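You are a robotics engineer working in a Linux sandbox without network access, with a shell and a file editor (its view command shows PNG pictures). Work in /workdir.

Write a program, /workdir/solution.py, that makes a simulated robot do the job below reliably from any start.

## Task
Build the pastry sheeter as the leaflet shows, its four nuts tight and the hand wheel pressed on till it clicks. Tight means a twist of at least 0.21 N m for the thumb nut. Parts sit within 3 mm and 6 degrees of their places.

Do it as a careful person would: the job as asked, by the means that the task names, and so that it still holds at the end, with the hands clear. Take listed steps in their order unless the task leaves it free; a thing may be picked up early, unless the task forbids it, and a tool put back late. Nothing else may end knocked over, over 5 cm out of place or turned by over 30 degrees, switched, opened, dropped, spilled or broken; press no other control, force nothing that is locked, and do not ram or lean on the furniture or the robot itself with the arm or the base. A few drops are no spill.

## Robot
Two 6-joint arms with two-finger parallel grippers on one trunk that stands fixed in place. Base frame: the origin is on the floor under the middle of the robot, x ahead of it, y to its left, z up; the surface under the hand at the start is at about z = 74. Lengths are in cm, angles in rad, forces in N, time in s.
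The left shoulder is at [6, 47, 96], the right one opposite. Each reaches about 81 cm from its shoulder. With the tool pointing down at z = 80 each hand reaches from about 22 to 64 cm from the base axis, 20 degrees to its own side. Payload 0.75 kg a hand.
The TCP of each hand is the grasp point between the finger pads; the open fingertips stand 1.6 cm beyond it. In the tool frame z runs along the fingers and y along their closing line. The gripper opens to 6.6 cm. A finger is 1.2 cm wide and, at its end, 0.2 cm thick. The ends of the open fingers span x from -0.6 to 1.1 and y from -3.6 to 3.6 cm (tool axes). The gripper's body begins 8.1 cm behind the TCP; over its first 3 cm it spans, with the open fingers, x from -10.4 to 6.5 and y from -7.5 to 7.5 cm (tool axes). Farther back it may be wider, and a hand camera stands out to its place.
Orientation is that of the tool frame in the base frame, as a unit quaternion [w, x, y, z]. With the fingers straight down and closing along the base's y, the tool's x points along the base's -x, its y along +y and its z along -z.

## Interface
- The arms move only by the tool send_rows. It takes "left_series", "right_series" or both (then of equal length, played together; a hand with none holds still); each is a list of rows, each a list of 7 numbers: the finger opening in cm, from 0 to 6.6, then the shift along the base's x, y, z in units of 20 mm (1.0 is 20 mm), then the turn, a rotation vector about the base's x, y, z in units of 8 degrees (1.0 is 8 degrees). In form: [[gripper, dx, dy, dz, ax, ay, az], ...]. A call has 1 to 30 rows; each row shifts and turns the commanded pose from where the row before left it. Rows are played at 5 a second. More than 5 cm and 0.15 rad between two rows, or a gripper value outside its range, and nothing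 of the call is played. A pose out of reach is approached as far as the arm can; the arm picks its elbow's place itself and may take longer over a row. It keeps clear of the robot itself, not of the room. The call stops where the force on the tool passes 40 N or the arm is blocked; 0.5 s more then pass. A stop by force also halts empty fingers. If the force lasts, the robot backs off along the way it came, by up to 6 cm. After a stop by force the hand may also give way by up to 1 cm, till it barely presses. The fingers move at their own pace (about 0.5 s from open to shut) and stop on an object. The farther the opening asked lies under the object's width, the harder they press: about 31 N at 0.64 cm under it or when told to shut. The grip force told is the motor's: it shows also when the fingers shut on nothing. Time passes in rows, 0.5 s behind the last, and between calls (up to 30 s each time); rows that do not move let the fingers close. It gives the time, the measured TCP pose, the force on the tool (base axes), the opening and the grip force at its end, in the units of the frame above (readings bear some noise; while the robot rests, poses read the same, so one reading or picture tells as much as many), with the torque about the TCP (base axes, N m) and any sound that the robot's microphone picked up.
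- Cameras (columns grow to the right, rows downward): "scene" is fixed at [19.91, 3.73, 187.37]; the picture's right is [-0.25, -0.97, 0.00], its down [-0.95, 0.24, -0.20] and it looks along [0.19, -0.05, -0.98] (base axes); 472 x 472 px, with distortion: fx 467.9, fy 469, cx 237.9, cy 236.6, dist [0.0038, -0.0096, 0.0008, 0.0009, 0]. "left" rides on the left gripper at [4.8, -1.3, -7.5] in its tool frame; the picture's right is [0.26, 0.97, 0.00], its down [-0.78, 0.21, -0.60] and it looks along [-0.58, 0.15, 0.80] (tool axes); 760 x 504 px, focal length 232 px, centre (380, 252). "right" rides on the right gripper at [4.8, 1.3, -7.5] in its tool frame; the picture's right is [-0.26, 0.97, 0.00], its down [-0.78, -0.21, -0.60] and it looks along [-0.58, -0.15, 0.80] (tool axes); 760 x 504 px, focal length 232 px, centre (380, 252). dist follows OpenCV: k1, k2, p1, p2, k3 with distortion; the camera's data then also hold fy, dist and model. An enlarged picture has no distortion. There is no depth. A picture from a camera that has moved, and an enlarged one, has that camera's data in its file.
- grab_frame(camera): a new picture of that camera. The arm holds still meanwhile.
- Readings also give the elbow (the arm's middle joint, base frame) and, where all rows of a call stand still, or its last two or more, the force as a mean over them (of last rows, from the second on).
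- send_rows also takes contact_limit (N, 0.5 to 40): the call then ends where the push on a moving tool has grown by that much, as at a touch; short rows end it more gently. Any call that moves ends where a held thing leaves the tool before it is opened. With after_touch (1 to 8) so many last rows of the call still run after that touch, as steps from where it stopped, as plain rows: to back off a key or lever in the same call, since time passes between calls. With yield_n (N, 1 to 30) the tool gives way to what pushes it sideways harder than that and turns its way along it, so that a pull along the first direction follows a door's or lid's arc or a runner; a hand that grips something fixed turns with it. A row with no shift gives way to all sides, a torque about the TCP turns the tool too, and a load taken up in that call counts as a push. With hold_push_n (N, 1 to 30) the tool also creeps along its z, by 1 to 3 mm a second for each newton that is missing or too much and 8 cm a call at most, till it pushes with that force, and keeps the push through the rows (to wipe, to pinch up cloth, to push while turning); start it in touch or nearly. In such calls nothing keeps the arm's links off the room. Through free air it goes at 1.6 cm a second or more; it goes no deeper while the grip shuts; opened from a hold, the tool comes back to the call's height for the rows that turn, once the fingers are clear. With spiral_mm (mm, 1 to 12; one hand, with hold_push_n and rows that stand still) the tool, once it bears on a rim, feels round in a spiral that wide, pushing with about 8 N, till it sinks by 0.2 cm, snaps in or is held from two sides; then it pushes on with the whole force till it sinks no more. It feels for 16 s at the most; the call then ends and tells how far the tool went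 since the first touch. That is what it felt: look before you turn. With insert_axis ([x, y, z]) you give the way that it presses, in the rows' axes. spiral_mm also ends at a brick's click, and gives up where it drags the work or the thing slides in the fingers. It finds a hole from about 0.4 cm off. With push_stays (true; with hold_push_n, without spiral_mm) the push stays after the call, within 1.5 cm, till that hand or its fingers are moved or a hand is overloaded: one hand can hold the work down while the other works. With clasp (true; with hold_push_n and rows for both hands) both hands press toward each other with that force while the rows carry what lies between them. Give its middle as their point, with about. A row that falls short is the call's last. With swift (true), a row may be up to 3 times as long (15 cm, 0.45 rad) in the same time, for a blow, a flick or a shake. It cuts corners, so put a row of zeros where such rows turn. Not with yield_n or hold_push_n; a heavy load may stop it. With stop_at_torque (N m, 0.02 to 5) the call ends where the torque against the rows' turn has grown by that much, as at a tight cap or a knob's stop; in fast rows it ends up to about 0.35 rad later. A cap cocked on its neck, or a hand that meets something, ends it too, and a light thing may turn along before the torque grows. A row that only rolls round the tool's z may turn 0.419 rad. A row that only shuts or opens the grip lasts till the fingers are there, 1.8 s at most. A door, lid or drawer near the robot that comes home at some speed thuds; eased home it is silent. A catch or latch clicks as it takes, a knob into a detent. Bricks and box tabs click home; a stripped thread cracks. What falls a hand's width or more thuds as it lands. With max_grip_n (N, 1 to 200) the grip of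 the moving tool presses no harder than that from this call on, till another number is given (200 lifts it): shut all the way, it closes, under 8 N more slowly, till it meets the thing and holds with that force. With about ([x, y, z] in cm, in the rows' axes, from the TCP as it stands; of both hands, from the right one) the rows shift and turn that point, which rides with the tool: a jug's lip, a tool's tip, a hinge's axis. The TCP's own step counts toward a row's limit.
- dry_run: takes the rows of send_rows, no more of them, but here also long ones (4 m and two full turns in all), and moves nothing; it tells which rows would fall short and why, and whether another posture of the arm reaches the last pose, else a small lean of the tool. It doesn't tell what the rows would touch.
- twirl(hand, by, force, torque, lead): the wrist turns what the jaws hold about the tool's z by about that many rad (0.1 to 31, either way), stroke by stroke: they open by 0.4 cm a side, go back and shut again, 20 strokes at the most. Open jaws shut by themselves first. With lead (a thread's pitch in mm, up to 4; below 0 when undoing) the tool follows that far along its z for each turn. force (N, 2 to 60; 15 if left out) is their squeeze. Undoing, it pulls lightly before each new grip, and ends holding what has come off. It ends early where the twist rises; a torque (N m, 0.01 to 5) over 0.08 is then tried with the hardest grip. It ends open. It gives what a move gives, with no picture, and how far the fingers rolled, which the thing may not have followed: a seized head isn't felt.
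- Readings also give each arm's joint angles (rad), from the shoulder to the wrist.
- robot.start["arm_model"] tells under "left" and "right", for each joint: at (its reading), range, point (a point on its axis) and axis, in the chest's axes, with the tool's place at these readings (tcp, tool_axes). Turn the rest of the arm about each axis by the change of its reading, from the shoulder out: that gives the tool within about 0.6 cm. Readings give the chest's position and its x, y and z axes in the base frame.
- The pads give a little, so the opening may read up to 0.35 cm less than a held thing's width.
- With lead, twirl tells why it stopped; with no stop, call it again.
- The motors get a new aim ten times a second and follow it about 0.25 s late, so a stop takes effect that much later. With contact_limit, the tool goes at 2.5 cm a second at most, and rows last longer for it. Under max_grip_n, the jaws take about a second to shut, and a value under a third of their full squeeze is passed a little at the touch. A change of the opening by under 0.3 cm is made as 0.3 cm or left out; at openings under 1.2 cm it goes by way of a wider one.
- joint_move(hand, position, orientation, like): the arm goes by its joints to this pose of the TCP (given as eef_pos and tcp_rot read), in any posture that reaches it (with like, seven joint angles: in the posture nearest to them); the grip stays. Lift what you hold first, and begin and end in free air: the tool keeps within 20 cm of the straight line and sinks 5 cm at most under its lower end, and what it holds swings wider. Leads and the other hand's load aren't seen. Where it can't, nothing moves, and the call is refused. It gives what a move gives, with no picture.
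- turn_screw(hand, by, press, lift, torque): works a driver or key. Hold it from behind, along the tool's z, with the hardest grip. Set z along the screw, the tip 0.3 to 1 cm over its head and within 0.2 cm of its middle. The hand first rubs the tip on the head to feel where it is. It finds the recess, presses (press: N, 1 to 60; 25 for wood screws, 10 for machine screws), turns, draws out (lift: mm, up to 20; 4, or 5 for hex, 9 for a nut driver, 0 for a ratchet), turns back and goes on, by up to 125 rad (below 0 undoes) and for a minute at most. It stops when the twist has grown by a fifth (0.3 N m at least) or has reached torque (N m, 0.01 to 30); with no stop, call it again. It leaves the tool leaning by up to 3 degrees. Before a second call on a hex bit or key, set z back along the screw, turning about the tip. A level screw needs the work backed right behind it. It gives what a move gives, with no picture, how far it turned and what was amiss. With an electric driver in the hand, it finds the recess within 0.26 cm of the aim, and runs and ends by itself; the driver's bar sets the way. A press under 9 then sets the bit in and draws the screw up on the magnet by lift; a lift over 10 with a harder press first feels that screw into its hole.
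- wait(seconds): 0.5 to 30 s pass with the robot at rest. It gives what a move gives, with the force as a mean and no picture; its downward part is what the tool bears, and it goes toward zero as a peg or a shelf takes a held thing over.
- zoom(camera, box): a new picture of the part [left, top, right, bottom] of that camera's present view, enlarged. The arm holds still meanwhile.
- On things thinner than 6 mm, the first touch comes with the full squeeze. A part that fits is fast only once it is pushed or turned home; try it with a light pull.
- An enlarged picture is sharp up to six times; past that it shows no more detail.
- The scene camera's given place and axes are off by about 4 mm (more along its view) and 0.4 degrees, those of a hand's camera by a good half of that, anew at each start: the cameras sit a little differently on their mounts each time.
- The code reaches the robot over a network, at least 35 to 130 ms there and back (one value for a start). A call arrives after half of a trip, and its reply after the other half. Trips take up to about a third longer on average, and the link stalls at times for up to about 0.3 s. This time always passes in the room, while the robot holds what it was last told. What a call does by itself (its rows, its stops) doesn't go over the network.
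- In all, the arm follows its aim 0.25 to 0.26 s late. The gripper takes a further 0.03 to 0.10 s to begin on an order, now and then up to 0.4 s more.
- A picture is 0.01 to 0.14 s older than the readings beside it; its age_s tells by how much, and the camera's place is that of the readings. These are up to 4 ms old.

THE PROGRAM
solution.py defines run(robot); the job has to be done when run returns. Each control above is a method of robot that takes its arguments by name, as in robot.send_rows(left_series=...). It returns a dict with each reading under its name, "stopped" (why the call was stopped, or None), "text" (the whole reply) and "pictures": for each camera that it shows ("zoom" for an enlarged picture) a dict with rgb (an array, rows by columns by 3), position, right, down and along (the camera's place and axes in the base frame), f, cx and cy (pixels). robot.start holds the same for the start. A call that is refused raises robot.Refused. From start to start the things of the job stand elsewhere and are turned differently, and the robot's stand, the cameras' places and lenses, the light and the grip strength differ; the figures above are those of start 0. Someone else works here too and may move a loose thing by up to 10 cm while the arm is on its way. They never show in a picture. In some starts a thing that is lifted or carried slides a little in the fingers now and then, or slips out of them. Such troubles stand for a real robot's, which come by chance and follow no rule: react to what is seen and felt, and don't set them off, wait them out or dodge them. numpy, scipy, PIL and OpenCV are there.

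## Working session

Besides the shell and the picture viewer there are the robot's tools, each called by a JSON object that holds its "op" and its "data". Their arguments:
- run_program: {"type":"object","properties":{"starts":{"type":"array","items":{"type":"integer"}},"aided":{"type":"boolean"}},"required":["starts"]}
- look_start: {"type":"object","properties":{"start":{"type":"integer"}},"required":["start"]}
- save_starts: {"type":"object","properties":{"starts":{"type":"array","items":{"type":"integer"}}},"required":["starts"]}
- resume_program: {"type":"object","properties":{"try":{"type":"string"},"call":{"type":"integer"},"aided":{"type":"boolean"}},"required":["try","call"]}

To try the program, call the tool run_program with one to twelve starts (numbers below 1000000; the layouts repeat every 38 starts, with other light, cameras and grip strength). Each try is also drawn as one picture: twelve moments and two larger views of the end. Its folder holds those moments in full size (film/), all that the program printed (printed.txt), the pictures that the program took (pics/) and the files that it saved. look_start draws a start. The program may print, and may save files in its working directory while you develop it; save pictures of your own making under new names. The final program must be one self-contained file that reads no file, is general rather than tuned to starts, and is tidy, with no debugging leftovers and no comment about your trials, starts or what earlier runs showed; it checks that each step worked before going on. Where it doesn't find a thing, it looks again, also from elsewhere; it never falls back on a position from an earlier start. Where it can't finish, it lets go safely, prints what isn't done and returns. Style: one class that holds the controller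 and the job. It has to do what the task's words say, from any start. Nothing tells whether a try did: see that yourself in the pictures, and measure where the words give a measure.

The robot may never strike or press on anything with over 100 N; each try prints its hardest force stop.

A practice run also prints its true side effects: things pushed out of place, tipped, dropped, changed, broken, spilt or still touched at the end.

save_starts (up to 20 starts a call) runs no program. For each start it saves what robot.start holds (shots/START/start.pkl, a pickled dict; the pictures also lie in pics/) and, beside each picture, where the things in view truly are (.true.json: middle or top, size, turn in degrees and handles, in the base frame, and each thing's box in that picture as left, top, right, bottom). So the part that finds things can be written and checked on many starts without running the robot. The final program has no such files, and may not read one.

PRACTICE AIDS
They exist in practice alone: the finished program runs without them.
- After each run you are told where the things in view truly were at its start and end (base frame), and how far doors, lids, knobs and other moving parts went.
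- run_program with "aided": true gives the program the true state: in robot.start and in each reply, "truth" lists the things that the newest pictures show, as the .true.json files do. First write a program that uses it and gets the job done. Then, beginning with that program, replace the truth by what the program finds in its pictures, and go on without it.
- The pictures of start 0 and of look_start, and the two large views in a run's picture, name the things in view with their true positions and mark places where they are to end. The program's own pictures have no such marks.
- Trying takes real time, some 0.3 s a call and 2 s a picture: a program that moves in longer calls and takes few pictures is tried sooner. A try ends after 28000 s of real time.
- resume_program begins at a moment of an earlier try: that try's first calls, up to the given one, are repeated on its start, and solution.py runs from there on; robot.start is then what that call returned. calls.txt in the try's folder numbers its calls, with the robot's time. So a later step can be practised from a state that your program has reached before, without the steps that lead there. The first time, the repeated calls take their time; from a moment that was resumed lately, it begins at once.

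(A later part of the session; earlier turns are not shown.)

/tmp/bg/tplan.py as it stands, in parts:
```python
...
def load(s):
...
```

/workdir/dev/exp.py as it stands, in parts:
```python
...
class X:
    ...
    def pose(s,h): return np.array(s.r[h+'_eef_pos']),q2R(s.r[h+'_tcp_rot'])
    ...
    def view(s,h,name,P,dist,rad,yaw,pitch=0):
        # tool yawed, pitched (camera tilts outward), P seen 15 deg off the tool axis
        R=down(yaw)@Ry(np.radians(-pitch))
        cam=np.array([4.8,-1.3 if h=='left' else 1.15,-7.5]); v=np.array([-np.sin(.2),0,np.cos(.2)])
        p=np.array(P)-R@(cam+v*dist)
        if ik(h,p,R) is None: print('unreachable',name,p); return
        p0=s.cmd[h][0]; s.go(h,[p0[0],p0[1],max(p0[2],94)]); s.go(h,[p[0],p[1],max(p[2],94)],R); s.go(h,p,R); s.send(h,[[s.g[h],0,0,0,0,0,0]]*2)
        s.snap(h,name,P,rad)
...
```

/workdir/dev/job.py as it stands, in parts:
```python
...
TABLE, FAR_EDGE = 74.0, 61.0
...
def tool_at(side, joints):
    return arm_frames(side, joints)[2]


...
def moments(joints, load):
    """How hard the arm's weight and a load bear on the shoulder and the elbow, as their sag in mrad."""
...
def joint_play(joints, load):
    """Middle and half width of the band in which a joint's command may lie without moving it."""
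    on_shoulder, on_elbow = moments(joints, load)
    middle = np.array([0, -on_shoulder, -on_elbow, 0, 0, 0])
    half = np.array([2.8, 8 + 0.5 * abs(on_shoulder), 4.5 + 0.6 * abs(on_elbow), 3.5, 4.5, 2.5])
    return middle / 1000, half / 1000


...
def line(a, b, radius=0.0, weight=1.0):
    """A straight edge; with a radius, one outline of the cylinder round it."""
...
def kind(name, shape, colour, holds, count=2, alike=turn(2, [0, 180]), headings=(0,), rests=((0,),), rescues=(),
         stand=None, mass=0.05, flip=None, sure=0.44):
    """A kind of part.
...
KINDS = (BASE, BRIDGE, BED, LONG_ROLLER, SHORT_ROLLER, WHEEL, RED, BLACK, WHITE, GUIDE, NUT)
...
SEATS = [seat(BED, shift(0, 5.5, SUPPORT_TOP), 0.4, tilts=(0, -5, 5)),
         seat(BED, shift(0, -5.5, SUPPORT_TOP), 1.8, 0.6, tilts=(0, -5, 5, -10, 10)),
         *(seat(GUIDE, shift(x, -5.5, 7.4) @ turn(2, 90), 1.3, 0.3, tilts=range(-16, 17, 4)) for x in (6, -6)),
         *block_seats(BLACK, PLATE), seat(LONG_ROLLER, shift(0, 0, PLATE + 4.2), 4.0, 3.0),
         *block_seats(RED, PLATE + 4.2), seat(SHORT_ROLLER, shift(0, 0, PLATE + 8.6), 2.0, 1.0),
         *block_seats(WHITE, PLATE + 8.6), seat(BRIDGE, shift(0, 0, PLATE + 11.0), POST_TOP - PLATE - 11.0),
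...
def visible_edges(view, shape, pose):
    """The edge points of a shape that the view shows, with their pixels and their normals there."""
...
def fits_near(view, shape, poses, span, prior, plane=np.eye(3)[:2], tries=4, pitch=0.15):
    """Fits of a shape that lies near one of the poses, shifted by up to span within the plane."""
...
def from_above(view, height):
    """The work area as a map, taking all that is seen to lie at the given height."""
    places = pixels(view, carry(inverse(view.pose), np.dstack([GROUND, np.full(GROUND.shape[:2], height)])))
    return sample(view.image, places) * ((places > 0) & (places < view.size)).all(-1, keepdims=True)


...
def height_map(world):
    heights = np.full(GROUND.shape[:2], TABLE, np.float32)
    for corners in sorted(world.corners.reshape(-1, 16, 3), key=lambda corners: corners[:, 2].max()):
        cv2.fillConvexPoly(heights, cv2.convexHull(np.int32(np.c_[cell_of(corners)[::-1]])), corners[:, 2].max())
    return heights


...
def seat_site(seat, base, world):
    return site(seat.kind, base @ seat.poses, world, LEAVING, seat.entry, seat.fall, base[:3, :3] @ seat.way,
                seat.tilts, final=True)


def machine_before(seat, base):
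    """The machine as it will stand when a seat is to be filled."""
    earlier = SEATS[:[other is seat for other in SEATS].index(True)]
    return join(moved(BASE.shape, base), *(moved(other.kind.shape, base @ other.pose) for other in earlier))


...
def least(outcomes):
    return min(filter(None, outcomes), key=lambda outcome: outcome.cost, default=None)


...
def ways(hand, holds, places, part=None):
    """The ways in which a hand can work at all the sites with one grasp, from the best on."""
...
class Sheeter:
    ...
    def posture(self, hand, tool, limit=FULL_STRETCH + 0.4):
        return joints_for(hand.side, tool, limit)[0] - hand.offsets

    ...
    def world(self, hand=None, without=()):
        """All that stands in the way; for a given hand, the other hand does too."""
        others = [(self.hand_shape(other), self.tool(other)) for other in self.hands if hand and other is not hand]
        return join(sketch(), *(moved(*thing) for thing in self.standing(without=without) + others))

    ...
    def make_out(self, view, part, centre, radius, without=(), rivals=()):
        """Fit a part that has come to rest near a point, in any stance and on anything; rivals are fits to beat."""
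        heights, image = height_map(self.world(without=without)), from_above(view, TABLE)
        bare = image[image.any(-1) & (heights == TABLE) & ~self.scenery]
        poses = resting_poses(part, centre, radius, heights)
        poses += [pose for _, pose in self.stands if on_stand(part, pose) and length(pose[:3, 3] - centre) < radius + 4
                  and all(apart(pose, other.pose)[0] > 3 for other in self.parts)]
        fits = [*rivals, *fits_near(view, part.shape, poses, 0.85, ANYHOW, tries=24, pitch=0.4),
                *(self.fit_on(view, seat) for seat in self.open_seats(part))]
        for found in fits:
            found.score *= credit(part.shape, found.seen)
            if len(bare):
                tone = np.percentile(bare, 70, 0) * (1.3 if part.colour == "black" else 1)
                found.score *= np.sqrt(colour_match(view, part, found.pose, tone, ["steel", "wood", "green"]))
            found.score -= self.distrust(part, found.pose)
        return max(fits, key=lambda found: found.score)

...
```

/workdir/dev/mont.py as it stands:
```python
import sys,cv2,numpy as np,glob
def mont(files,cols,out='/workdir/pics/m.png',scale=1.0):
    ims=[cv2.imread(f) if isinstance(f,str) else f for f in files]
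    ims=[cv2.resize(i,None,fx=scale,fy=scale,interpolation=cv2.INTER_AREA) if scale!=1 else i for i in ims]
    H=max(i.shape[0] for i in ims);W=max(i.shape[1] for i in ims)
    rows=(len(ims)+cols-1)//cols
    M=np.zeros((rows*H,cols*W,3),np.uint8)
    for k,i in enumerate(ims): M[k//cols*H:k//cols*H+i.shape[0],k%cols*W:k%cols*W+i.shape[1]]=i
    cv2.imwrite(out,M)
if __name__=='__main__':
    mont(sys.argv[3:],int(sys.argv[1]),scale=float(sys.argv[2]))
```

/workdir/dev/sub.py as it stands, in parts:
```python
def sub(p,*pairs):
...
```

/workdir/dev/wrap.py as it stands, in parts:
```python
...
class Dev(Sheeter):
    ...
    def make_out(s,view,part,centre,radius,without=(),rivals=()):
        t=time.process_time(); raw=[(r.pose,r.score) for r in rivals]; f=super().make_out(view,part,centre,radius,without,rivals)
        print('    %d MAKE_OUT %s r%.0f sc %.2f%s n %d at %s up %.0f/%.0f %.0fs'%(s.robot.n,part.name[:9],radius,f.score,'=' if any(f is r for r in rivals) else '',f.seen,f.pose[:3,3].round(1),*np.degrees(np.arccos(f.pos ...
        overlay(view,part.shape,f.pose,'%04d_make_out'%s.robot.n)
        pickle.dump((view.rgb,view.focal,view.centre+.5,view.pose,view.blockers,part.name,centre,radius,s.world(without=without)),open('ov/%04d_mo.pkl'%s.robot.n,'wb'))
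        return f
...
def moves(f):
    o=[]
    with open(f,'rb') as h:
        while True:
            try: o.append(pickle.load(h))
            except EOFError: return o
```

```bash
cd /workdir && cat src/c_vision.py
```

```text
# ---------------------------------------------------------------- pictures

def camera_pose(picture):
    u, _, v = np.linalg.svd(np.c_[picture["right"], picture["down"], picture["along"]])
    return frame(u @ v, picture["position"])


def make_view(rgb, focal, centre, pose):
    """A picture ready for measuring; its blockers, in the camera's axes, hide whatever lies behind them."""
    image = cv2.GaussianBlur(rgb.astype(np.float32), (0, 0), 0.9)
    grain = length(image[::3, 2:] - image[::3, :-2], axis=2)
    return Record(rgb=rgb, image=image, focal=focal, centre=np.array(centre) - 0.5, pose=pose, blockers=sketch(),
                  size=np.array(rgb.shape[1::-1]), noise=max(0.25, np.median(grain[grain > 0])), fields={})


def pixels(view, points):
    """Where points, given in the camera's axes, appear."""
    return points[..., :2] / np.maximum(points[..., 2:], 0.1) * view.focal + view.centre


def sample(image, places):
    return cv2.remap(image, places.astype(np.float32), None, cv2.INTER_LINEAR, borderMode=cv2.BORDER_REPLICATE)


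def hidden(points, shape):
    """Which points lie behind the shape's solids; both are in the camera's axes."""
    rays = points / length(points, axis=1, keepdims=True)
    middles, radii = shape.bounds[:, :3], shape.bounds[:, 3]
    point, body = np.nonzero((middles ** 2).sum(1) - np.maximum(rays @ middles.T, 0) ** 2 < radii ** 2)
    planes = shape.planes[body]
    slope = np.einsum("ijk,ik->ij", planes[..., :3], points[point]) + 1e-9
    crossing = -(planes[..., 3] + 0.02) / slope
    enters, leaves = np.where(slope < 0, crossing, 0).max(1), np.where(slope > 0, crossing, 1).min(1)
    behind = np.zeros(len(points), bool)
    behind[point[np.maximum(enters, 0) < np.minimum(leaves, 1)]] = True
    return behind


def visible_edges(view, shape, pose):
    """The edge points of a shape that the view shows, with their pixels and their normals there."""
    local = moved(shape, inverse(view.pose) @ pose)
    sideways = np.cross(local.tangents, -local.points)
    distance = length(sideways, axis=1, keepdims=True) + 1e-9
    sideways /= distance
    radii = local.radii[:, None]
    sine = np.minimum(np.abs(radii) / distance, 1)
    points = (local.points + radii * sideways * np.sqrt(1 - sine ** 2)
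              + np.abs(radii) * sine * np.cross(sideways, local.tangents))
    places, depth = pixels(view, points), np.maximum(points[:, 2:], 0.1)
    along = local.tangents[:, :2] - points[:, :2] * local.tangents[:, 2:] / depth
    foreshortening = length(along, axis=1)
    shown = np.flatnonzero((depth[:, 0] > 2) & (foreshortening > 0.15) & (local.weights > 0)
                           & (places > 3).all(1) & (places < view.size - 4).all(1))
    for blockers in (local, view.blockers):
        shown = shown[~hidden(points[shown], blockers)]
    along = along[shown] / foreshortening[shown, None]
    return Record(points=points[shown], places=places[shown], along=along, normals=along[:, ::-1] * (-1, 1),
                  weights=local.weights[shown], span=0.12 * view.focal * foreshortening[shown] / depth[shown, 0])


def edge_peaks(view, edges, reach):
    """Offsets and strengths of the picture's edges across each edge point."""
    steps = np.arange(-reach - 2, reach + 3)
    width = np.linspace(-1, 1, 5)[:, None] * (edges.along * np.clip(edges.span, 0.7, 4)[:, None])[:, None]
    grid = (edges.places[:, None] + steps[:, None] * edges.normals[:, None])[:, :, None] + width[:, None]
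    profile = sample(view.image, grid.reshape(len(grid), -1, 2)).reshape(len(grid), -1, 5, 3).mean(2)
    slope = length(profile[:, 2:] - profile[:, :-2], axis=2)
    before, here, after = slope[:, :-2], slope[:, 1:-1], slope[:, 2:]
    peak = (here > before) & (here >= after)
    offsets = steps[2:-2] + np.where(peak, 0.5 * (before - after) / np.minimum(before - 2 * here + after, -1e-6), 0)
    strength = np.where(peak, np.maximum(here - 1.2 * view.noise, 0), 0)
    return offsets, strength / (strength + 4 * view.noise + 3)


def doubt(turns, shifts, axes=np.eye(4)):
    """Weight matrix of a pose known to so many degrees and cm about and along the given axes."""
    both = np.kron(np.eye(2), axes[:3, :3])
    return both @ np.diag(np.r_[np.radians(turns) * np.ones(3), shifts * np.ones(3)] ** -2.0) @ both.T


def nudged(pose, step):
    """The pose turned about its own origin and shifted, in the room's axes."""
    return frame(to_pose(step)[:3, :3] @ pose[:3, :3], pose[:3, 3] + step[3:])


def step_between(a, b):
    return np.r_[to_vector(b @ inverse(a))[:3], b[:3, 3] - a[:3, 3]]


def fit(view, shape, pose, prior, reaches=(10, 5, 3), expected=None):
    """Draw a shape onto the picture's edges.  The score is the share of its edges that were found."""
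    expected = pose if expected is None else expected
    for reach in reaches:
        edges = visible_edges(view, shape, pose)
        if len(edges.points) < 15:
            return Record(pose=expected, score=0.0, seen=0, amount=0.0, weight=prior)
        offsets, strengths = edge_peaks(view, edges, reach)
        x, depth = edges.points, edges.points[:, 2:]
        pull = view.focal / depth * np.c_[edges.normals, -(edges.normals * x[:, :2]).sum(1, keepdims=True) / depth]
        pull = pull @ view.pose[:3, :3].T
        jacobian = np.c_[np.cross(carry(view.pose, x) - pose[:3, 3], pull), pull]
        back, step = step_between(pose, expected), np.zeros(6)
        for spread in np.geomspace(reach / 2, max(0.8, reach / 6), 6):
            belief = strengths * np.exp(-0.5 * ((offsets - (jacobian @ step)[:, None]) / spread) ** 2)
            total = belief.sum(1)
            weighted = jacobian.T * (0.25 * edges.weights * total / (total + 0.15) / spread ** 2)
            weight = weighted @ jacobian + prior
            step = np.linalg.solve(weight, weighted @ ((belief * offsets).sum(1) / (total + 1e-9)) + prior @ back)
        pose = nudged(pose, step)
    found = (strengths * np.exp(-0.5 * ((offsets - (jacobian @ step)[:, None]) / 1.2) ** 2)).max(1)
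    return Record(pose=pose, score=np.average(found, weights=edges.weights), seen=len(found),
                  amount=edges.weights.sum(), weight=weight)


def edge_directions(image, noise):
    """Strength (0 to 1) and direction of the edge at each pixel."""
    gx, gy = cv2.Sobel(image, -1, 1, 0, scale=0.25), cv2.Sobel(image, -1, 0, 1, scale=0.25)
    doubled = (gx * gx - gy * gy).sum(2), 2 * (gx * gy).sum(2)
    strength = np.maximum(np.sqrt(np.hypot(*doubled)) - noise, 0)
    return strength / (strength + 4 * noise + 6), 0.5 * np.arctan2(doubled[1], doubled[0])


def edge_field(view, slack):
    """For each of eight directions, how strong an edge lies within slack pixels."""
    if slack not in view.fields:
        image = cv2.GaussianBlur(view.image, (0, 0), 0.5 + slack / 5) * (1 + slack / 8)
        strength, angle = edge_directions(image, view.noise)
        disc = cv2.getStructuringElement(cv2.MORPH_ELLIPSE, (2 * slack + 1,) * 2)
        layers = (cv2.dilate(strength * np.cos(angle - k * np.pi / 8) ** 8, disc) for k in range(8))
        view.fields[slack] = np.stack([cv2.GaussianBlur(layer, (0, 0), 0.3 + slack / 2) for layer in layers])
    return view.fields[slack]


def credit(shape, seen):
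    """How much a match counts when only so many of a shape's edge points are seen."""
    return np.interp(seen / len(shape.points), (0.05, 0.35), (0.4, 1))


def fits_near(view, shape, poses, span, prior, plane=np.eye(3)[:2], tries=4, pitch=0.15):
    """Fits of a shape that lies near one of the poses, shifted by up to span within the plane."""
    scale = view.focal / length(view.pose[:3, 3] - poses[0][:3, 3])
    pitch = max(pitch, 3 / scale, span / 20)
    slack = int(np.clip(round(0.6 * pitch * scale), 1, 10))
    field, ticks = edge_field(view, slack), np.arange(-int(span / pitch), int(span / pitch) + 1) * pitch
    shifts = np.stack(np.meshgrid(ticks, ticks), -1).reshape(-1, 2) @ plane
    guesses = []
    for pose in poses:
        edges = visible_edges(view, shape, pose)
        if len(edges.points) < 15:
            continue
        some = np.linspace(0, len(edges.points) - 1, min(len(edges.points), 240)).astype(int)
        direction = np.rint(np.arctan2(*edges.normals[some].T[::-1]) / np.pi * 8).astype(int) % 8
        places = np.rint(pixels(view, edges.points[some] + (shifts @ view.pose[:3, :3])[:, None])).astype(int)
        places = np.clip(places, 0, view.size - 1)
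        scores = field[direction, places[..., 1], places[..., 0]].mean(1).reshape(len(ticks), -1)
        scores *= credit(shape, len(edges.points))
        tops = np.flatnonzero(scores >= cv2.dilate(scores, np.ones((3, 3))))
        guesses += [(scores.flat[k], shift(*shifts[k]) @ pose) for k in tops]
    guesses.sort(key=lambda guess: -guess[0])
    reaches = (5 * slack + 6, 3 * slack + 4, 7, 4, 3)
    return ([fit(view, shape, pose, prior, reaches) for _, pose in guesses[:tries]]
            or [Record(pose=poses[0], score=0.0, seen=0, amount=0.0, weight=prior)])


def locate(*arguments, **options):
    return max(fits_near(*arguments, **options), key=lambda found: found.score)


# ---------------------------------------------------------------- finding parts on the table

CELL = 0.2
GROUND = np.stack(np.meshgrid(*(np.arange(*span, CELL) for span in WORK_AREA), indexing="ij"), -1)
ON_TABLE, LEVEL, ANYHOW = doubt((0.6, 0.6, 20), (2, 2, 0.5)), doubt((0.5, 0.5, 10), (2, 2, 0.15)), doubt(8, 0.6)


def cell_of(points):
    cells = np.clip((points[..., :2] - GROUND[0, 0]) / CELL, 0, np.subtract(GROUND.shape[:2], 1))
    return tuple(np.moveaxis(cells.astype(int), -1, 0))


def from_above(view, height):
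    """The work area as a map, taking all that is seen to lie at the given height."""
    places = pixels(view, carry(inverse(view.pose), np.dstack([GROUND, np.full(GROUND.shape[:2], height)])))
    return sample(view.image, places) * ((places > 0) & (places < view.size)).all(-1, keepdims=True)


def colours(image, table):
    """How much each pixel looks like each material, from 0 to 1, judged against the table's colour."""
    ratio = np.log((image + 4) / (table + 4))
    light, red, blue = ratio.mean(-1), ratio[..., 0] - ratio[..., 1], ratio[..., 2] - ratio[..., 1]
    grey = np.interp(np.hypot(red, blue), (0.15, 0.3), (1, 0))
    return {"red": np.interp(red - np.maximum(-blue, 0), (0.1, 0.35), (0, 1)),
            "yellow": np.interp(-blue - np.maximum(red, 0), (0.1, 0.35), (0, 1)),
            "green": np.interp(-red, (0.08, 0.22), (0, 1)),
            "black": grey * np.interp(light, (-0.55, -0.2), (1, 0)),
            "white": grey * np.interp(light, (-0.8, -0.4, 0.15), (0, 0.5, 1)),
            "steel": grey * np.interp(light, (-1.4, -0.8), (0, 1)),
            "wood": np.interp(np.minimum(red, -blue), (0.04, 0.14), (0, 1)) * np.interp(red, (0.6, 0.8), (1, 0)),
            "table": grey * np.interp(light, (-0.65, -0.45, 0.3, 0.45), (0, 1, 1, 0))}


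def outline(shape, pose, flatten, size):
    """A mask of what a shape covers; flatten takes points in the room to the mask's columns and rows."""
    mask = np.zeros(size, np.uint8)
    corners = np.rint(16 * flatten(carry(pose, shape.corners))).astype(np.int32)
    for polygon in corners.reshape(len(shape.planes), -1, 2):
        cv2.fillConvexPoly(mask, cv2.convexHull(polygon), 255, cv2.LINE_AA, 4)
    return mask.astype(np.float32) / 255


def footprint(shape, pose, eye=(0, 0, 1e6)):
    """The map cells that a shape covers, seen from straight above or from a given place."""
    def flatten(points):
        ground = eye + (points - eye) * (TABLE - eye[2]) / (points[:, 2:] - eye[2])
        return (ground[:, :2] - GROUND[0, 0])[:, ::-1] / CELL
    return outline(shape, pose, flatten, GROUND.shape[:2]) > 0.5


def silhouette_kernels(shape, pose, ray, level, half):
    """Weights for both edge layers, its own colour and the colour round it, of a shape seen along a ray."""
    mask = outline(shape, pose, lambda p: (p - (p[:, 2:] - level) * ray / ray[2])[:, 1::-1] / CELL + half,
                   (2 * half + 1,) * 2)
    soft = cv2.GaussianBlur(mask, (0, 0), 1.2)
    gx, gy = cv2.Sobel(soft, -1, 1, 0), cv2.Sobel(soft, -1, 0, 1)
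    slope = np.hypot(gx, gy) + 1e-6
    rim = cv2.dilate(mask, np.ones((7, 7))) - mask
    return ((gx * gx - gy * gy) / slope / slope.sum(), 2 * gx * gy / slope / slope.sum(),
            0.5 * mask / mask.sum() - 0.15 * rim / rim.sum(), 0.4 * rim / rim.sum())


def on_stand(part, pose):
    return part.stand is not None and abs(pose[2, 3] - TABLE - part.stances[0][2, 3]) < 0.5


def likely_places(view, part, rest, table, free):
    """Poses at which a part's silhouette and colour match the map, the best first."""
    body = sketch(planes=part.shape.planes[:1], corners=part.shape.corners[:16])
    corners = carry(rest, body.corners)
    level, extent = corners[:, 2].mean(), length(corners[:, :2], axis=1).max()
    image = from_above(view, level)
    strength, angle = edge_directions(image, 1.5 * view.noise)
    looks = colours(image, table)
    layers = np.float32([strength * np.cos(2 * angle), strength * np.sin(2 * angle), looks[part.colour],
                         looks["wood" if on_stand(part, rest) else "table"]])
    half = int((extent + np.ptp(corners[:, 2])) / CELL) + 5
    layers = np.pad(layers, ((0, 0), (half, half), (half, half)))
    yaws = [0.0] if (part is NUT or part is WHEEL) and abs(rest[2, 2]) > 0.9 else np.arange(0, np.pi, 0.6 / extent)
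    best, heading = np.zeros(free.shape), np.zeros(free.shape)
    rows, columns = 155, 150
    for i, j in product(range(0, free.shape[0], rows), range(0, free.shape[1], columns)):
        patch = np.s_[i:i + rows, j:j + columns]
        around = layers[:, i:i + rows + 2 * half, j:j + columns + 2 * half]
        if not (around[2, half:-half, half:-half] * free[patch] > 0.5).any():
            continue
        ray = np.r_[GROUND[patch].mean((0, 1)), level] - view.pose[:3, 3]
        for yaw in yaws:
            kernels = silhouette_kernels(body, spin(2, yaw) @ rest, ray, level, half)
            score = sum(cv2.matchTemplate(layer, kernel, cv2.TM_CCORR) for layer, kernel in zip(around, kernels))
            heading[patch][score > best[patch]] = yaw
            best[patch] = np.maximum(best[patch], score)
    best *= free
    tops = np.argwhere((best >= cv2.dilate(best, np.ones((11, 11)))) & (best > 0.45))
    return [shift(*GROUND[i, j], 0) @ spin(2, heading[i, j]) @ rest
            for i, j in sorted(tops, key=lambda cell: -best[tuple(cell)])]


def colour_match(view, part, pose, tone, ground):
    """How well a part shows its own colour, and one of the ground's colours round it; tone is the table's."""
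    corners = part.shape.corners[:16]
    middle = corners.mean(0)
    spokes = np.r_[corners, (corners + np.roll(corners, 1, 0)) / 2, (corners + np.roll(corners, 8, 0)) / 2] - middle
    inner = (middle + spokes * np.linspace(0.3, 0.8, 4)[:, None, None]).reshape(-1, 3)
    outer = middle + spokes + 1.2 * spokes / length(spokes, axis=1, keepdims=True)
    shares = []
    for points, names in ((inner, [part.colour]), (outer, ground)):
        points = carry(inverse(view.pose) @ pose, points)
        shown = ~hidden(points, view.blockers)
        looks = colours(sample(view.image, pixels(view, points)[None]), tone)
        shares.append(np.max([looks[name][0] for name in names], 0)[shown].sum() / max(shown.sum(), 1))
    return np.interp(shares[0], (0.1, 0.7), (0.3, 1)) * np.interp(shares[1], (0.1, 0.55), (0.5, 1))


def poses_round(pose, degrees):
    """The pose turned about the upright through its own origin."""
    return shift(*pose[:3, 3]) @ turn(2, list(degrees)) @ frame(pose[:3, :3])


def recognise(view, part, pose, table, span=0.8, headings=(0,)):
    """Fit a part that rests near a pose; the score counts both its edges and its colour."""
    found = locate(view, part.shape, poses_round(pose, headings), span, ON_TABLE, tries=3)
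    ground = ["table"] if not on_stand(part, pose) else ["table", "wood"] if part is BED else ["wood"]
    found.score *= colour_match(view, part, found.pose, table[cell_of(pose[:3, 3])], ground)
    return found


def height_map(world):
    heights = np.full(GROUND.shape[:2], TABLE, np.float32)
    for corners in sorted(world.corners.reshape(-1, 16, 3), key=lambda corners: corners[:, 2].max()):
        cv2.fillConvexPoly(heights, cv2.convexHull(np.int32(np.c_[cell_of(corners)[::-1]])), corners[:, 2].max())
    return heights


def resting_poses(part, centre, radius, heights):
    """Poses round a point in which a part would lie on, or lean against, whatever stands there."""
    ticks = np.arange(-radius, radius + 0.1, 1.5)
    spots = centre[:2] + [spot for spot in product(ticks, ticks) if length(spot) < radius + 1]
    rolls, pitches = np.mgrid[-48:49:8, -48:49:8].reshape(2, -1)
    tilts, middle, poses = np.hypot(rolls, pitches), part.shape.corners[:16].mean(0), []
    for stance, heading in product(part.stances[bool(part.stand):], range(0, 180 if len(part.alike) == 2 else 360, 12)):
        leaning = turn(2, heading) @ turn(1, pitches) @ turn(0, rolls) @ frame(stance[:3, :3]) @ shift(*-middle)
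        dots = carry(leaning, filled(part.shape)[::2])
        for spot in spots:
            levels = (heights[cell_of(dots[..., :2] + spot)] - dots[..., 2]).max(1)
            steady = levels[tilts == 0] <= levels[tilts < 12].min()
            lowest = np.argmin(levels + (1 if steady else 0.008) * tilts)
            poses.append(shift(*spot, levels[lowest]) @ leaning[lowest])
    return poses


def tell_apart(view, part, found):
    """The pose of a fit, or that of its look-alike if this explains more of the picture."""
    if part.flip is None:
        return found.pose
    fits = [fit(view, part.shape, pose, doubt(1, 0.1), (3,)) for pose in (found.pose, found.pose @ part.flip)]
    return max(fits, key=lambda other: (other.score - 0.45 * found.score) * other.amount).pose


def find(view, part, rest, count, table, free):
    """Fits of a kind of part on the map's free cells, the best first and none overlapping another."""
    fits = [recognise(view, part, pose, table, 1.2, part.headings)
            for pose in likely_places(view, part, rest, table, free)[:2 * count + 6]]
    free, chosen = free.copy(), []
    for found in sorted(fits, key=lambda found: -found.score):
        mask = footprint(part.shape, found.pose)
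        if found.score > 0.25 and mask.any() and free[mask].mean() > 0.8:
            free[mask] = False
            chosen.append(found)
    return chosen[:count]


def stub_evidence(view, pose):
    """How much the picture looks like an axle where a roller's long stub would be."""
    grid = np.array(list(product(np.linspace(10.5, 12.4, 12), np.linspace(-1.1, 1.1, 15), (0,))))
    strip = sample(view.image, pixels(view, carry(inverse(view.pose) @ pose, grid)).reshape(12, 15, 2))
    return length(np.diff(np.median(np.log(strip + 10), 0), axis=0), axis=1).sum()


def counter_top(view):
    """Maps of the table's colour and of the cells that show bare table."""
    image = from_above(view, TABLE)
    middle = (np.abs(GROUND - (45, -8)) < (15, 42)).all(-1) & image.any(-1)
    typical = np.median(image[middle], 0) if middle.any() else np.full(3, 128.0)
    smooth = (colours(image, typical)["steel"] > 0.5) & (edge_directions(image, 1.5 * view.noise)[0] < 0.45)
    _, labels = cv2.connectedComponents(cv2.erode(smooth.astype(np.uint8), np.ones((3, 3))), connectivity=4)
    sizes = np.bincount(labels[middle], minlength=labels.max() + 1)
    sizes[0] = 0
    bare = sizes[labels] > 0.15 * sizes.max()
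    known = np.float32(np.dstack([image, np.ones(bare.shape)]) * bare[..., None])
    spread = cv2.GaussianBlur(known, (0, 0), 10) + 0.05 * cv2.GaussianBlur(known, (0, 0), 40) + 1e-4 * np.r_[typical, 1]
    return np.float32(spread[..., :3] / spread[..., 3:]), bare
```

```bash
cd /workdir && python dev/mont.py 3 0.62 runs/043_start25/ov/0251_make_out.jpg runs/043_start25/ov/0255_make_out.jpg runs/043_start25/ov/0310_make_out.jpg runs/043_start4/ov/0292_check_seated.jpg runs/043_start4/ov/0383_check_seated.jpg runs/043_start4/ov/0308_make_out.jpg; ls pics/m.png dev/pics/m.png 2>/dev/null; cat dev/mo.py
```

```text
pics/m.png
from wrap import *
import wrap,glob
from mont import mont
class R: start=None; Refused=Exception
def one(f):
    rgb,focal,centre,pose,blockers,name,c,radius,world=pickle.load(open(f,'rb'))
    v=make_view(rgb,focal,centre,pose); v.blockers=blockers; part=next(k for k in KINDS if k.name==name)
    S=restore(R,glob.glob(f.split('/ov')[0]+'/state_*surveyed.pkl')[0]); S.__class__=Sheeter; S.map_scenery(); S.world=lambda **k:world
    b=S.make_out(v,part,c,radius); ev=''
    if part.flip is not None:
        F=[fit(v, part.shape, p, doubt(1, 0.1), (3,)) for p in (b.pose, b.pose @ part.flip)]; ev='%+.0f'%np.subtract(*[(o.score-.45*b.score)*o.amount for o in F])
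    b.pose=wrap._tell(v,part,b)
    im=np.ascontiguousarray(rgb[:,:,::-1]); E=visible_edges(v,part.shape,b.pose).places
    for p in E: cv2.circle(im,(int(p[0]),int(p[1])),2,(255,0,255),-1)
    cc=E.mean(0) if len(E) else v.size/2; h=int(min(250,max(70,np.ptp(E,axis=0).max()*.7 if len(E) else 250))); cc=np.clip(cc,h,v.size-h).astype(int)
    im=cv2.resize(im[cc[1]-h:cc[1]+h,cc[0]-h:cc[0]+h],(190,190),interpolation=cv2.INTER_AREA)
    t='%s/%s %s'%(f.split('start')[1].split('/')[0],f[-11:-7].lstrip('0'),name[:2]+name.split()[-1][:2])
    for y,s in((12,t),(185,'%.2f up%.0f %s'%(b.score,np.degrees(np.arccos(b.pose[2,2])),ev))):
        cv2.putText(im,s,(2,y),0,.45,(0,0,0),3); cv2.putText(im,s,(2,y),0,.45,(0,255,255),1)
    return im
if __name__=='__main__':
    from multiprocessing import Pool
    cv2.setNumThreads(1)
    F=[glob.glob('../runs/%s*_start%s/ov/%04d_mo.pkl'%(a.split('/')[0],a.split('/')[1],int(n)))[0] for a in sys.argv[1:] for n in a.split('/')[2].split(',')]
    with Pool(2) as P: mont(P.map(one,F),7)
```

View /workdir/pics/m.png

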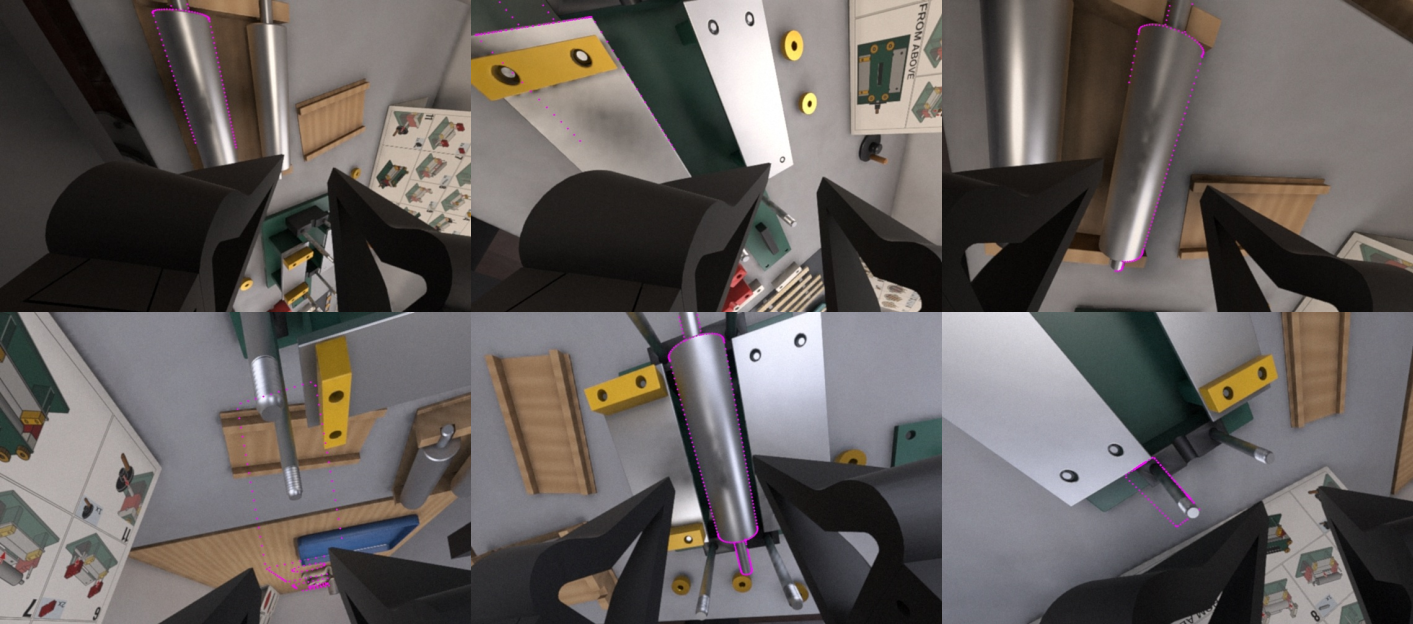

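```bash
cd /workdir/dev && export OMP_NUM_THREADS=1 OPENBLAS_NUM_THREADS=1 && cat > t_str.py <<'E'
from wrap import *
import glob
M=moves('../runs/043_start22/moves.pkl')
for m in M:
    if 290<=m['n']<=308: print(m['n'],m['who'][1][:6],len(m['aims']),'q',m['q'][1:3],'cmd-q',((m['aims'][-1]-m['q'])*1e3).round()[:3],'mom %.1f %.1f'%moments(m['q'],.3),'F',m['F'],'z %.1f'%tool_at(m['side'],m['q'])[2,3])
print()
# raising moves with a high moment: did the shoulder follow?
rows=[]
for f in sorted(glob.glob('../runs/03[3-8]*/moves.pkl')+glob.glob('../runs/043*/moves.pkl')):
    ok=[];bad=[]
    for m in moves(f):
        if m['who'][1] not in('slide','travel') or m['who'][2] in('lower','press_on'): continue
        mass=next((k.mass for k in KINDS if k.name==m['held']),0); mo=moments(m['q'],mass)[0]
        mid,half=joint_play(m['q'],mass); e=(m['aims'][-1]-m['q']-mid)[1]/half[1]
        if e<-0.7: (bad if e<-1.55 else ok).append((round(mo,1),mass,round(e,1))) if (m['q'][1]<m['q0'][1]-.004 or e<-1.55) else None
    print(f.split('/')[2],'ok',[tuple(map(float,x[:2])) for x in sorted(ok)[-2:]],'bad',[tuple(map(float,x)) for x in sorted(b for b in bad if b[0]>28)[:3]])
E
python t_str.py
```

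```text
290 follow 7 q [-0.15  2.1 ] cmd-q [  2. -38. -17.] mom 15.1 9.7 F [2.7, -2.4, -14.4] z 95.9
291 follow 16 q [0.74 0.82] cmd-q [ -2. -19. -14.] mom 35.9 11.6 F [-19.0, 20.4, -10.8] z 95.8
292 follow 8 q [0.79 1.07] cmd-q [  1.  -7. -19.] mom 36.0 11.2 F [1.7, -0.9, 1.4] z 85.7
295 follow 2 q [0.82 1.04] cmd-q [ -3. -13. -23.] mom 36.3 11.2 F [-16.4, 18.3, -3.3] z 85.2
298 follow 3 q [0.82 1.07] cmd-q [  5. -80.  -6.] mom 36.1 11.1 F [24.0, -26.1, -12.4] z 84.2
299 follow 3 q [0.82 1.07] cmd-q [  2. -72.  -8.] mom 36.2 11.1 F [8.3, -9.0, -14.6] z 84.3
300 follow 2 q [0.82 1.07] cmd-q [ -4. -72.  -2.] mom 36.2 11.1 F [26.7, -26.6, -11.4] z 84.2
301 follow 2 q [0.82 1.05] cmd-q [ -4. -72.  -5.] mom 36.3 11.2 F [13.2, -13.5, -16.3] z 84.9
302 follow 2 q [0.82 1.08] cmd-q [ -3. -72.  -7.] mom 36.2 11.1 F [-5.6, 8.1, -2.7] z 84.1
303 follow 8 q [0.82 0.99] cmd-q [  -1. -108.   19.] mom 36.5 11.3 F [20.7, -22.1, -21.6] z 86.7
305 follow 19 q [0.81 0.72] cmd-q [   0. -357.   77.] mom 36.6 11.4 F [-5.4, 5.2, -4.5] z 94.6
306 follow 13 q [0.83 0.51] cmd-q [  0. -74.  59.] mom 36.5 11.3 F [1.6, -2.1, -11.7] z 100.1
308 follow 13 q [0.81 0.39] cmd-q [  -1. -213.  116.] mom 35.6 10.8 F [-16.7, 17.9, -12.7] z 104.6

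033_start14 ok [(22.0, 0.0), (22.1, 0.0)] bad []
034_start14 ok [(6.5, 0.0)] bad []
035_start14 ok [(25.6, 0.0), (25.6, 0.0)] bad []
036_start0 ok [(28.9, 0.05), (29.6, 0.05)] bad []
036_start5 ok [(29.7, 0.1), (30.2, 0.1)] bad []
036_start7 ok [(31.9, 0.1), (35.6, 0.3)] bad []
036_start8 ok [(30.9, 0.2), (31.1, 0.2)] bad []
037_start1 ok [] bad []
037_start15 ok [] bad []
037_start16 ok [] bad []
037_start17 ok [] bad []
038_start1 ok [(31.7, 0.1), (32.3, 0.1)] bad []
038_start10 ok [(31.7, 0.1), (34.7, 0.3)] bad []
038_start16 ok [(31.3, 0.1), (31.4, 0.05)] bad [(28.5, 0.05, -4.0), (28.5, 0.05, -3.9), (28.5, 0.05, -3.9)]
038_start4 ok [(30.5, 0.1), (31.9, 0.1)] bad []
043_start16 ok [] bad []
043_start22 ok [] bad []
043_start25 ok [] bad []
043_start4 ok [] bad []
```

```bash
cd /workdir/dev && export OMP_NUM_THREADS=1 OPENBLAS_NUM_THREADS=1 && cat > t_str.py <<'E'
from wrap import *
import glob
for f in sorted(glob.glob('../runs/0[2-4]*/moves.pkl')):
    ok=[];bad=[];FF=[]
    for m in moves(f):
        if 'who' not in m or 'q0' not in m: continue
        w=m['who']
        if not ({'slide','travel'}&set(w)) or {'lower','press_on'}&set(w): continue
        mass=next((k.mass for k in KINDS if k.name==m['held']),0); mo=moments(m['q'],mass)[0]
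        mid,half=joint_play(m['q'],mass); e=(m['aims'][-1]-m['q']-mid)[1]/half[1]
        if e<-0.7: (bad if e<-1.55 else ok).append((round(mo,1),mass,round(e,1))) if (m['q'][1]<m['q0'][1]-.004 or e<-1.55) else None
        if e<-.7 and m['q'][1]<m['q0'][1]-.02 and mo>15: FF.append(e)
    if ok and max(ok)[0]>31.5 or [b for b in bad if b[0]>31]: print(f.split('/')[2],'%.2f'%np.median(FF),'ok',[tuple(map(float,x[:2])) for x in sorted(ok)[-1:]],'bad',[tuple(map(float,x)) for x in sorted(b for b in bad if b[0]>31)[:2]])
E
python t_str.py; cat > t_mom.py <<'E'
from mock import *
out=[]
for n in range(38):
    S=load(n); r=[]
    for i in (6,9,12):
        seat=SEATS[i]; goal=seat_site(seat,S.base,machine_before(seat,S.base))
        w=least(x for h in S.hands for x in islice(ways(h,seat.kind.grasps,[goal]),1))
        r.append('%.1f/%.0f'%(moments(S.posture(w.hand,w.pose@w.grasp.pose),seat.kind.mass)[0],w.cost))
    if float(r[0].split('/')[0])>32: print(n,*r,end=' | ')
E
python t_mom.py
```

```text
023_start14 -1.18 ok [(34.3, 0.3)] bad []
023_start19 -1.18 ok [(35.6, 0.3)] bad []
026_start14 -1.06 ok [(32.4, 0.2)] bad []
036_start7 -1.08 ok [(35.6, 0.3)] bad []
037_start1 -1.13 ok [(31.8, 0.1)] bad [(38.3, 0.3, -8.9), (38.3, 0.3, -3.4)]
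037_start16 -1.13 ok [(34.4, 0.2)] bad []
038_start1 -1.17 ok [(32.3, 0.1)] bad []
038_start10 -1.09 ok [(34.7, 0.3)] bad []
038_start4 -1.18 ok [(31.9, 0.1)] bad []
043_start16 -1.11 ok [(34.9, 0.2)] bad []
043_start22 -1.17 ok [(33.0, 0.3)] bad [(33.5, 0.3, -2.1), (33.8, 0.3, -2.9)]
043_start25 -1.03 ok [(33.6, 0.3)] bad []
043_start4 -1.16 ok [(32.2, 0.1)] bad []
0 35.4/7 35.0/1 31.8/1 | 1 33.0/5 32.3/0 29.6/0 | 2 32.7/5 32.3/0 29.3/0 | 3 34.1/6 33.8/0 30.6/1 | 4 34.4/5 33.1/0 29.7/0 | 6 34.1/6 33.8/0 30.6/1 | 7 36.0/10 34.6/1 32.6/2 | 8 34.7/5 33.3/0 30.1/0 | 9 34.1/5 32.7/0 29.5/0 | 10 35.9/8 34.5/1 32.3/1 | 11 35.7/8 34.2/1 32.1/1 | 13 32.7/5 32.2/0 29.3/0 | 14 34.6/5 33.3/0 29.9/0 | 15 36.2/9 34.8/1 32.6/1 | 16 35.1/6 33.6/0 30.7/1 | 17 36.0/8 34.8/1 32.3/1 | 18 34.9/5 33.5/0 30.4/1 | 19 34.1/6 33.8/0 30.6/1 | 20 34.1/6 33.8/0 30.6/1 | 21 33.0/5 32.6/0 29.7/0 | 22 36.1/12 35.2/2 33.5/2 | 23 32.7/5 32.3/0 29.0/0 | 24 34.9/6 34.1/0 31.3/1 | 25 33.8/5 32.7/0 29.3/0 | 26 34.2/5 32.8/0 29.6/0 | 27 32.9/5 32.3/0 29.3/0 | 28 32.7/5 32.3/0 29.3/0 | 29 34.1/5 32.7/0 29.7/0 | 30 35.1/6 33.6/0 30.7/1 | 31 35.1/6 33.9/0 31.5/1 | 32 37.3/45 35.6/4 34.1/2 | 33 32.7/5 32.3/0 29.3/0 | 34 33.5/5 32.1/0 29.2/0 | 35 33.0/5 32.3/0 29.6/0 | 36 34.6/6 34.0/0 32.0/1 | 37 33.1/5 32.7/0 29.8/0 | 
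```

```bash
cd /workdir/dev && export OMP_NUM_THREADS=1 OPENBLAS_NUM_THREADS=1 && cp job.py job_old.py && cat > e.py <<'E'
from sub import sub
sub('c_vision.py',
('''    """A picture ready for measuring; its blockers, in the camera's axes, hide whatever lies behind them."""
''','''    """A picture ready for measuring.

    Its blockers, in the camera's axes, hide whatever lies behind them; worth is what an edge counts for, by its
    direction, row and column.
    """
'''),
('''noise=max(0.25, np.median(grain[grain > 0])), fields={})''','''noise=max(0.25, np.median(grain[grain > 0])), fields={},
                  worth=np.broadcast_to(np.float32(1), (8, *rgb.shape[:2])))'''),
('''                  weights=local.weights[shown], span=0.12 * view.focal * foreshortening[shown] / depth[shown, 0])

''','''                  weights=local.weights[shown], span=0.12 * view.focal * foreshortening[shown] / depth[shown, 0],
                  directions=np.rint(np.arctan2(along[:, 0], -along[:, 1]) / np.pi * 8).astype(int) % 8)


def unexplained(view, world):
    """The view in which the edges of known things count for little."""
    edges, worth = visible_edges(view, world, np.eye(4)), view.worth.copy()
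    widths = np.clip(0.4 * view.focal / edges.points[:, 2], 5, 30).astype(int)
    for place, step, width, k in zip(edges.places, edges.along * edges.span[:, None], widths, edges.directions):
        for layer in (k - 1, k, k - 7):
            cv2.line(worth[layer], np.int32(place - step), np.int32(place + step), 0.25, width)
    return Record(**{**vars(view), "worth": worth, "fields": {}})

'''),
('''/ 1.2) ** 2)).max(1)
''','''/ 1.2) ** 2)).max(1)
    found *= view.worth[(edges.directions, *edges.places.T[::-1].astype(int))]
'''),
('cv2.dilate(strength * np.cos(angle - k * np.pi / 8) ** 8, disc)','cv2.dilate(view.worth[k] * strength * np.cos(angle - k * np.pi / 8) ** 8, disc)'),
('''        direction = np.rint(np.arctan2(*edges.normals[some].T[::-1]) / np.pi * 8).astype(int) % 8
''',''),
('field[direction, places','field[edges.directions[some], places'))
sub('f_looking.py',
('''        heights, image = height_map(self.world(without=without)), from_above(view, TABLE)
''','''        world = self.world(without=without)
        heights, image = height_map(world), from_above(view, TABLE)
'''),
('*fits_near(view, part.shape, poses, 0.85','*fits_near(unexplained(view, world), part.shape, poses, 0.85'))
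E
python e.py && ../mk.sh && grep -H "MAKE_OUT" ../runs/03[678]*/log.txt | awk '{gsub("../runs/","",$1); gsub("/log.txt:","",$1); gsub("_start","/",$1); print}' | grep " r9 " | sed 's/MAKE_OUT//; s/  */ /g' | awk -F'[][]' '{split($2,a," "); if (a[3]>77.5) print}' | cut -c1-90 | head -30
```

```text
038/16 311 black blo r9 sc 0.50 n 154 at [45.8 -4.7 79.2] up 90/178 11s
038/16 313 black blo r9 sc 0.61 n 132 at [46.2 2.4 81.7] up 121/49 11s
038/4 199 dough bed r9 sc 0.38 n 279 at [34.1 21.5 81. ] up 9/91 3s
038/4 201 dough bed r9 sc 0.37 n 279 at [34.7 19.5 79.7] up 3/92 3s
038/4 203 dough bed r9 sc 0.38 n 276 at [32.5 18.7 79.3] up 12/94 3s
038/4 226 dough bed r9 sc 0.36 n 261 at [35.7 19.3 78.9] up 7/97 3s
038/4 228 dough bed r9 sc 0.37 n 279 at [34.7 19.5 79.6] up 4/92 3s
038/4 230 dough bed r9 sc 0.38 n 230 at [34.5 20.8 80.1] up 19/95 3s
038/4 238 dough bed r9 sc 0.30 n 166 at [47.5 14. 78.3] up 19/100 3s
038/4 255 dough bed r9 sc 0.38 n 279 at [34.8 19.4 79.6] up 4/92 3s
038/4 257 dough bed r9 sc 0.38 n 254 at [30. 18.5 78.5] up 24/91 3s
038/4 259 dough bed r9 sc 0.36 n 279 at [34.6 19.1 79.8] up 4/92 3s
038/4 267 dough bed r9 sc 0.31 n 180 at [48. 14. 78.4] up 16/82 3s
038/4 284 dough bed r9 sc 0.37 n 261 at [35.6 19.3 79. ] up 7/97 3s
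038/4 286 dough bed r9 sc 0.37 n 279 at [34.8 19.4 79.7] up 3/92 6s
038/4 288 dough bed r9 sc 0.36 n 279 at [34.6 19.1 79.8] up 3/92 3s
038/4 296 dough bed r9 sc 0.32 n 178 at [48. 14. 78.4] up 17/99 3s
038/4 315 dough bed r9 sc 0.37 n 279 at [34.8 19.4 79.6] up 4/92 3s
038/4 317 dough bed r9 sc 0.37 n 279 at [34.8 19.4 79.6] up 4/92 3s
038/4 319 dough bed r9 sc 0.35 n 279 at [34.6 19.1 79.9] up 3/91 3s
038/4 327 dough bed r9 sc 0.32 n 178 at [47.9 14.1 78.6] up 16/99 3s
038/4 331 dough bed r9 sc 0.26 n 118 at [31.8 13.1 79. ] up 14/94 3s
038/4 358 dough bed r9 sc 0.37 n 279 at [34.1 21.5 81. ] up 10/91 3s
038/4 360 dough bed r9 sc 0.37 n 279 at [34.7 19.5 79.7] up 3/92 3s
038/4 362 dough bed r9 sc 0.38 n 276 at [32.5 18.7 79.3] up 12/94 3s
038/4 370 dough bed r9 sc 0.34 n 174 at [47.8 14. 78.3] up 15/96 3s
038/4 389 dough bed r9 sc 0.38 n 279 at [34.7 19.4 79.7] up 3/92 3s
038/4 391 dough bed r9 sc 0.38 n 254 at [30.3 17.9 78.1] up 26/90 3s
038/4 393 dough bed r9 sc 0.37 n 276 at [32.5 18.8 79.3] up 10/94 3s
038/4 401 dough bed r9 sc 0.33 n 125 at [33.4 23.2 79. ] up 2/92 3s
```

```bash
cd /workdir/dev && export OMP_NUM_THREADS=1 OPENBLAS_NUM_THREADS=1 && sed -i 's/S.world=lambda \*\*k:world/S.world=lambda **k:world; S.misses=[]; S.open_seats=lambda k:[]/' mo.py && time python mo.py 043/25/251,255,283,302,306,308 043/4/308,402,405,409,413,437,459,467 043/22/376,380,412,416,458 038/16/311,313 2>&1 | tail -5
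```

```text
real	1m46.086s
user	3m0.335s
sys	0m0.480s
```

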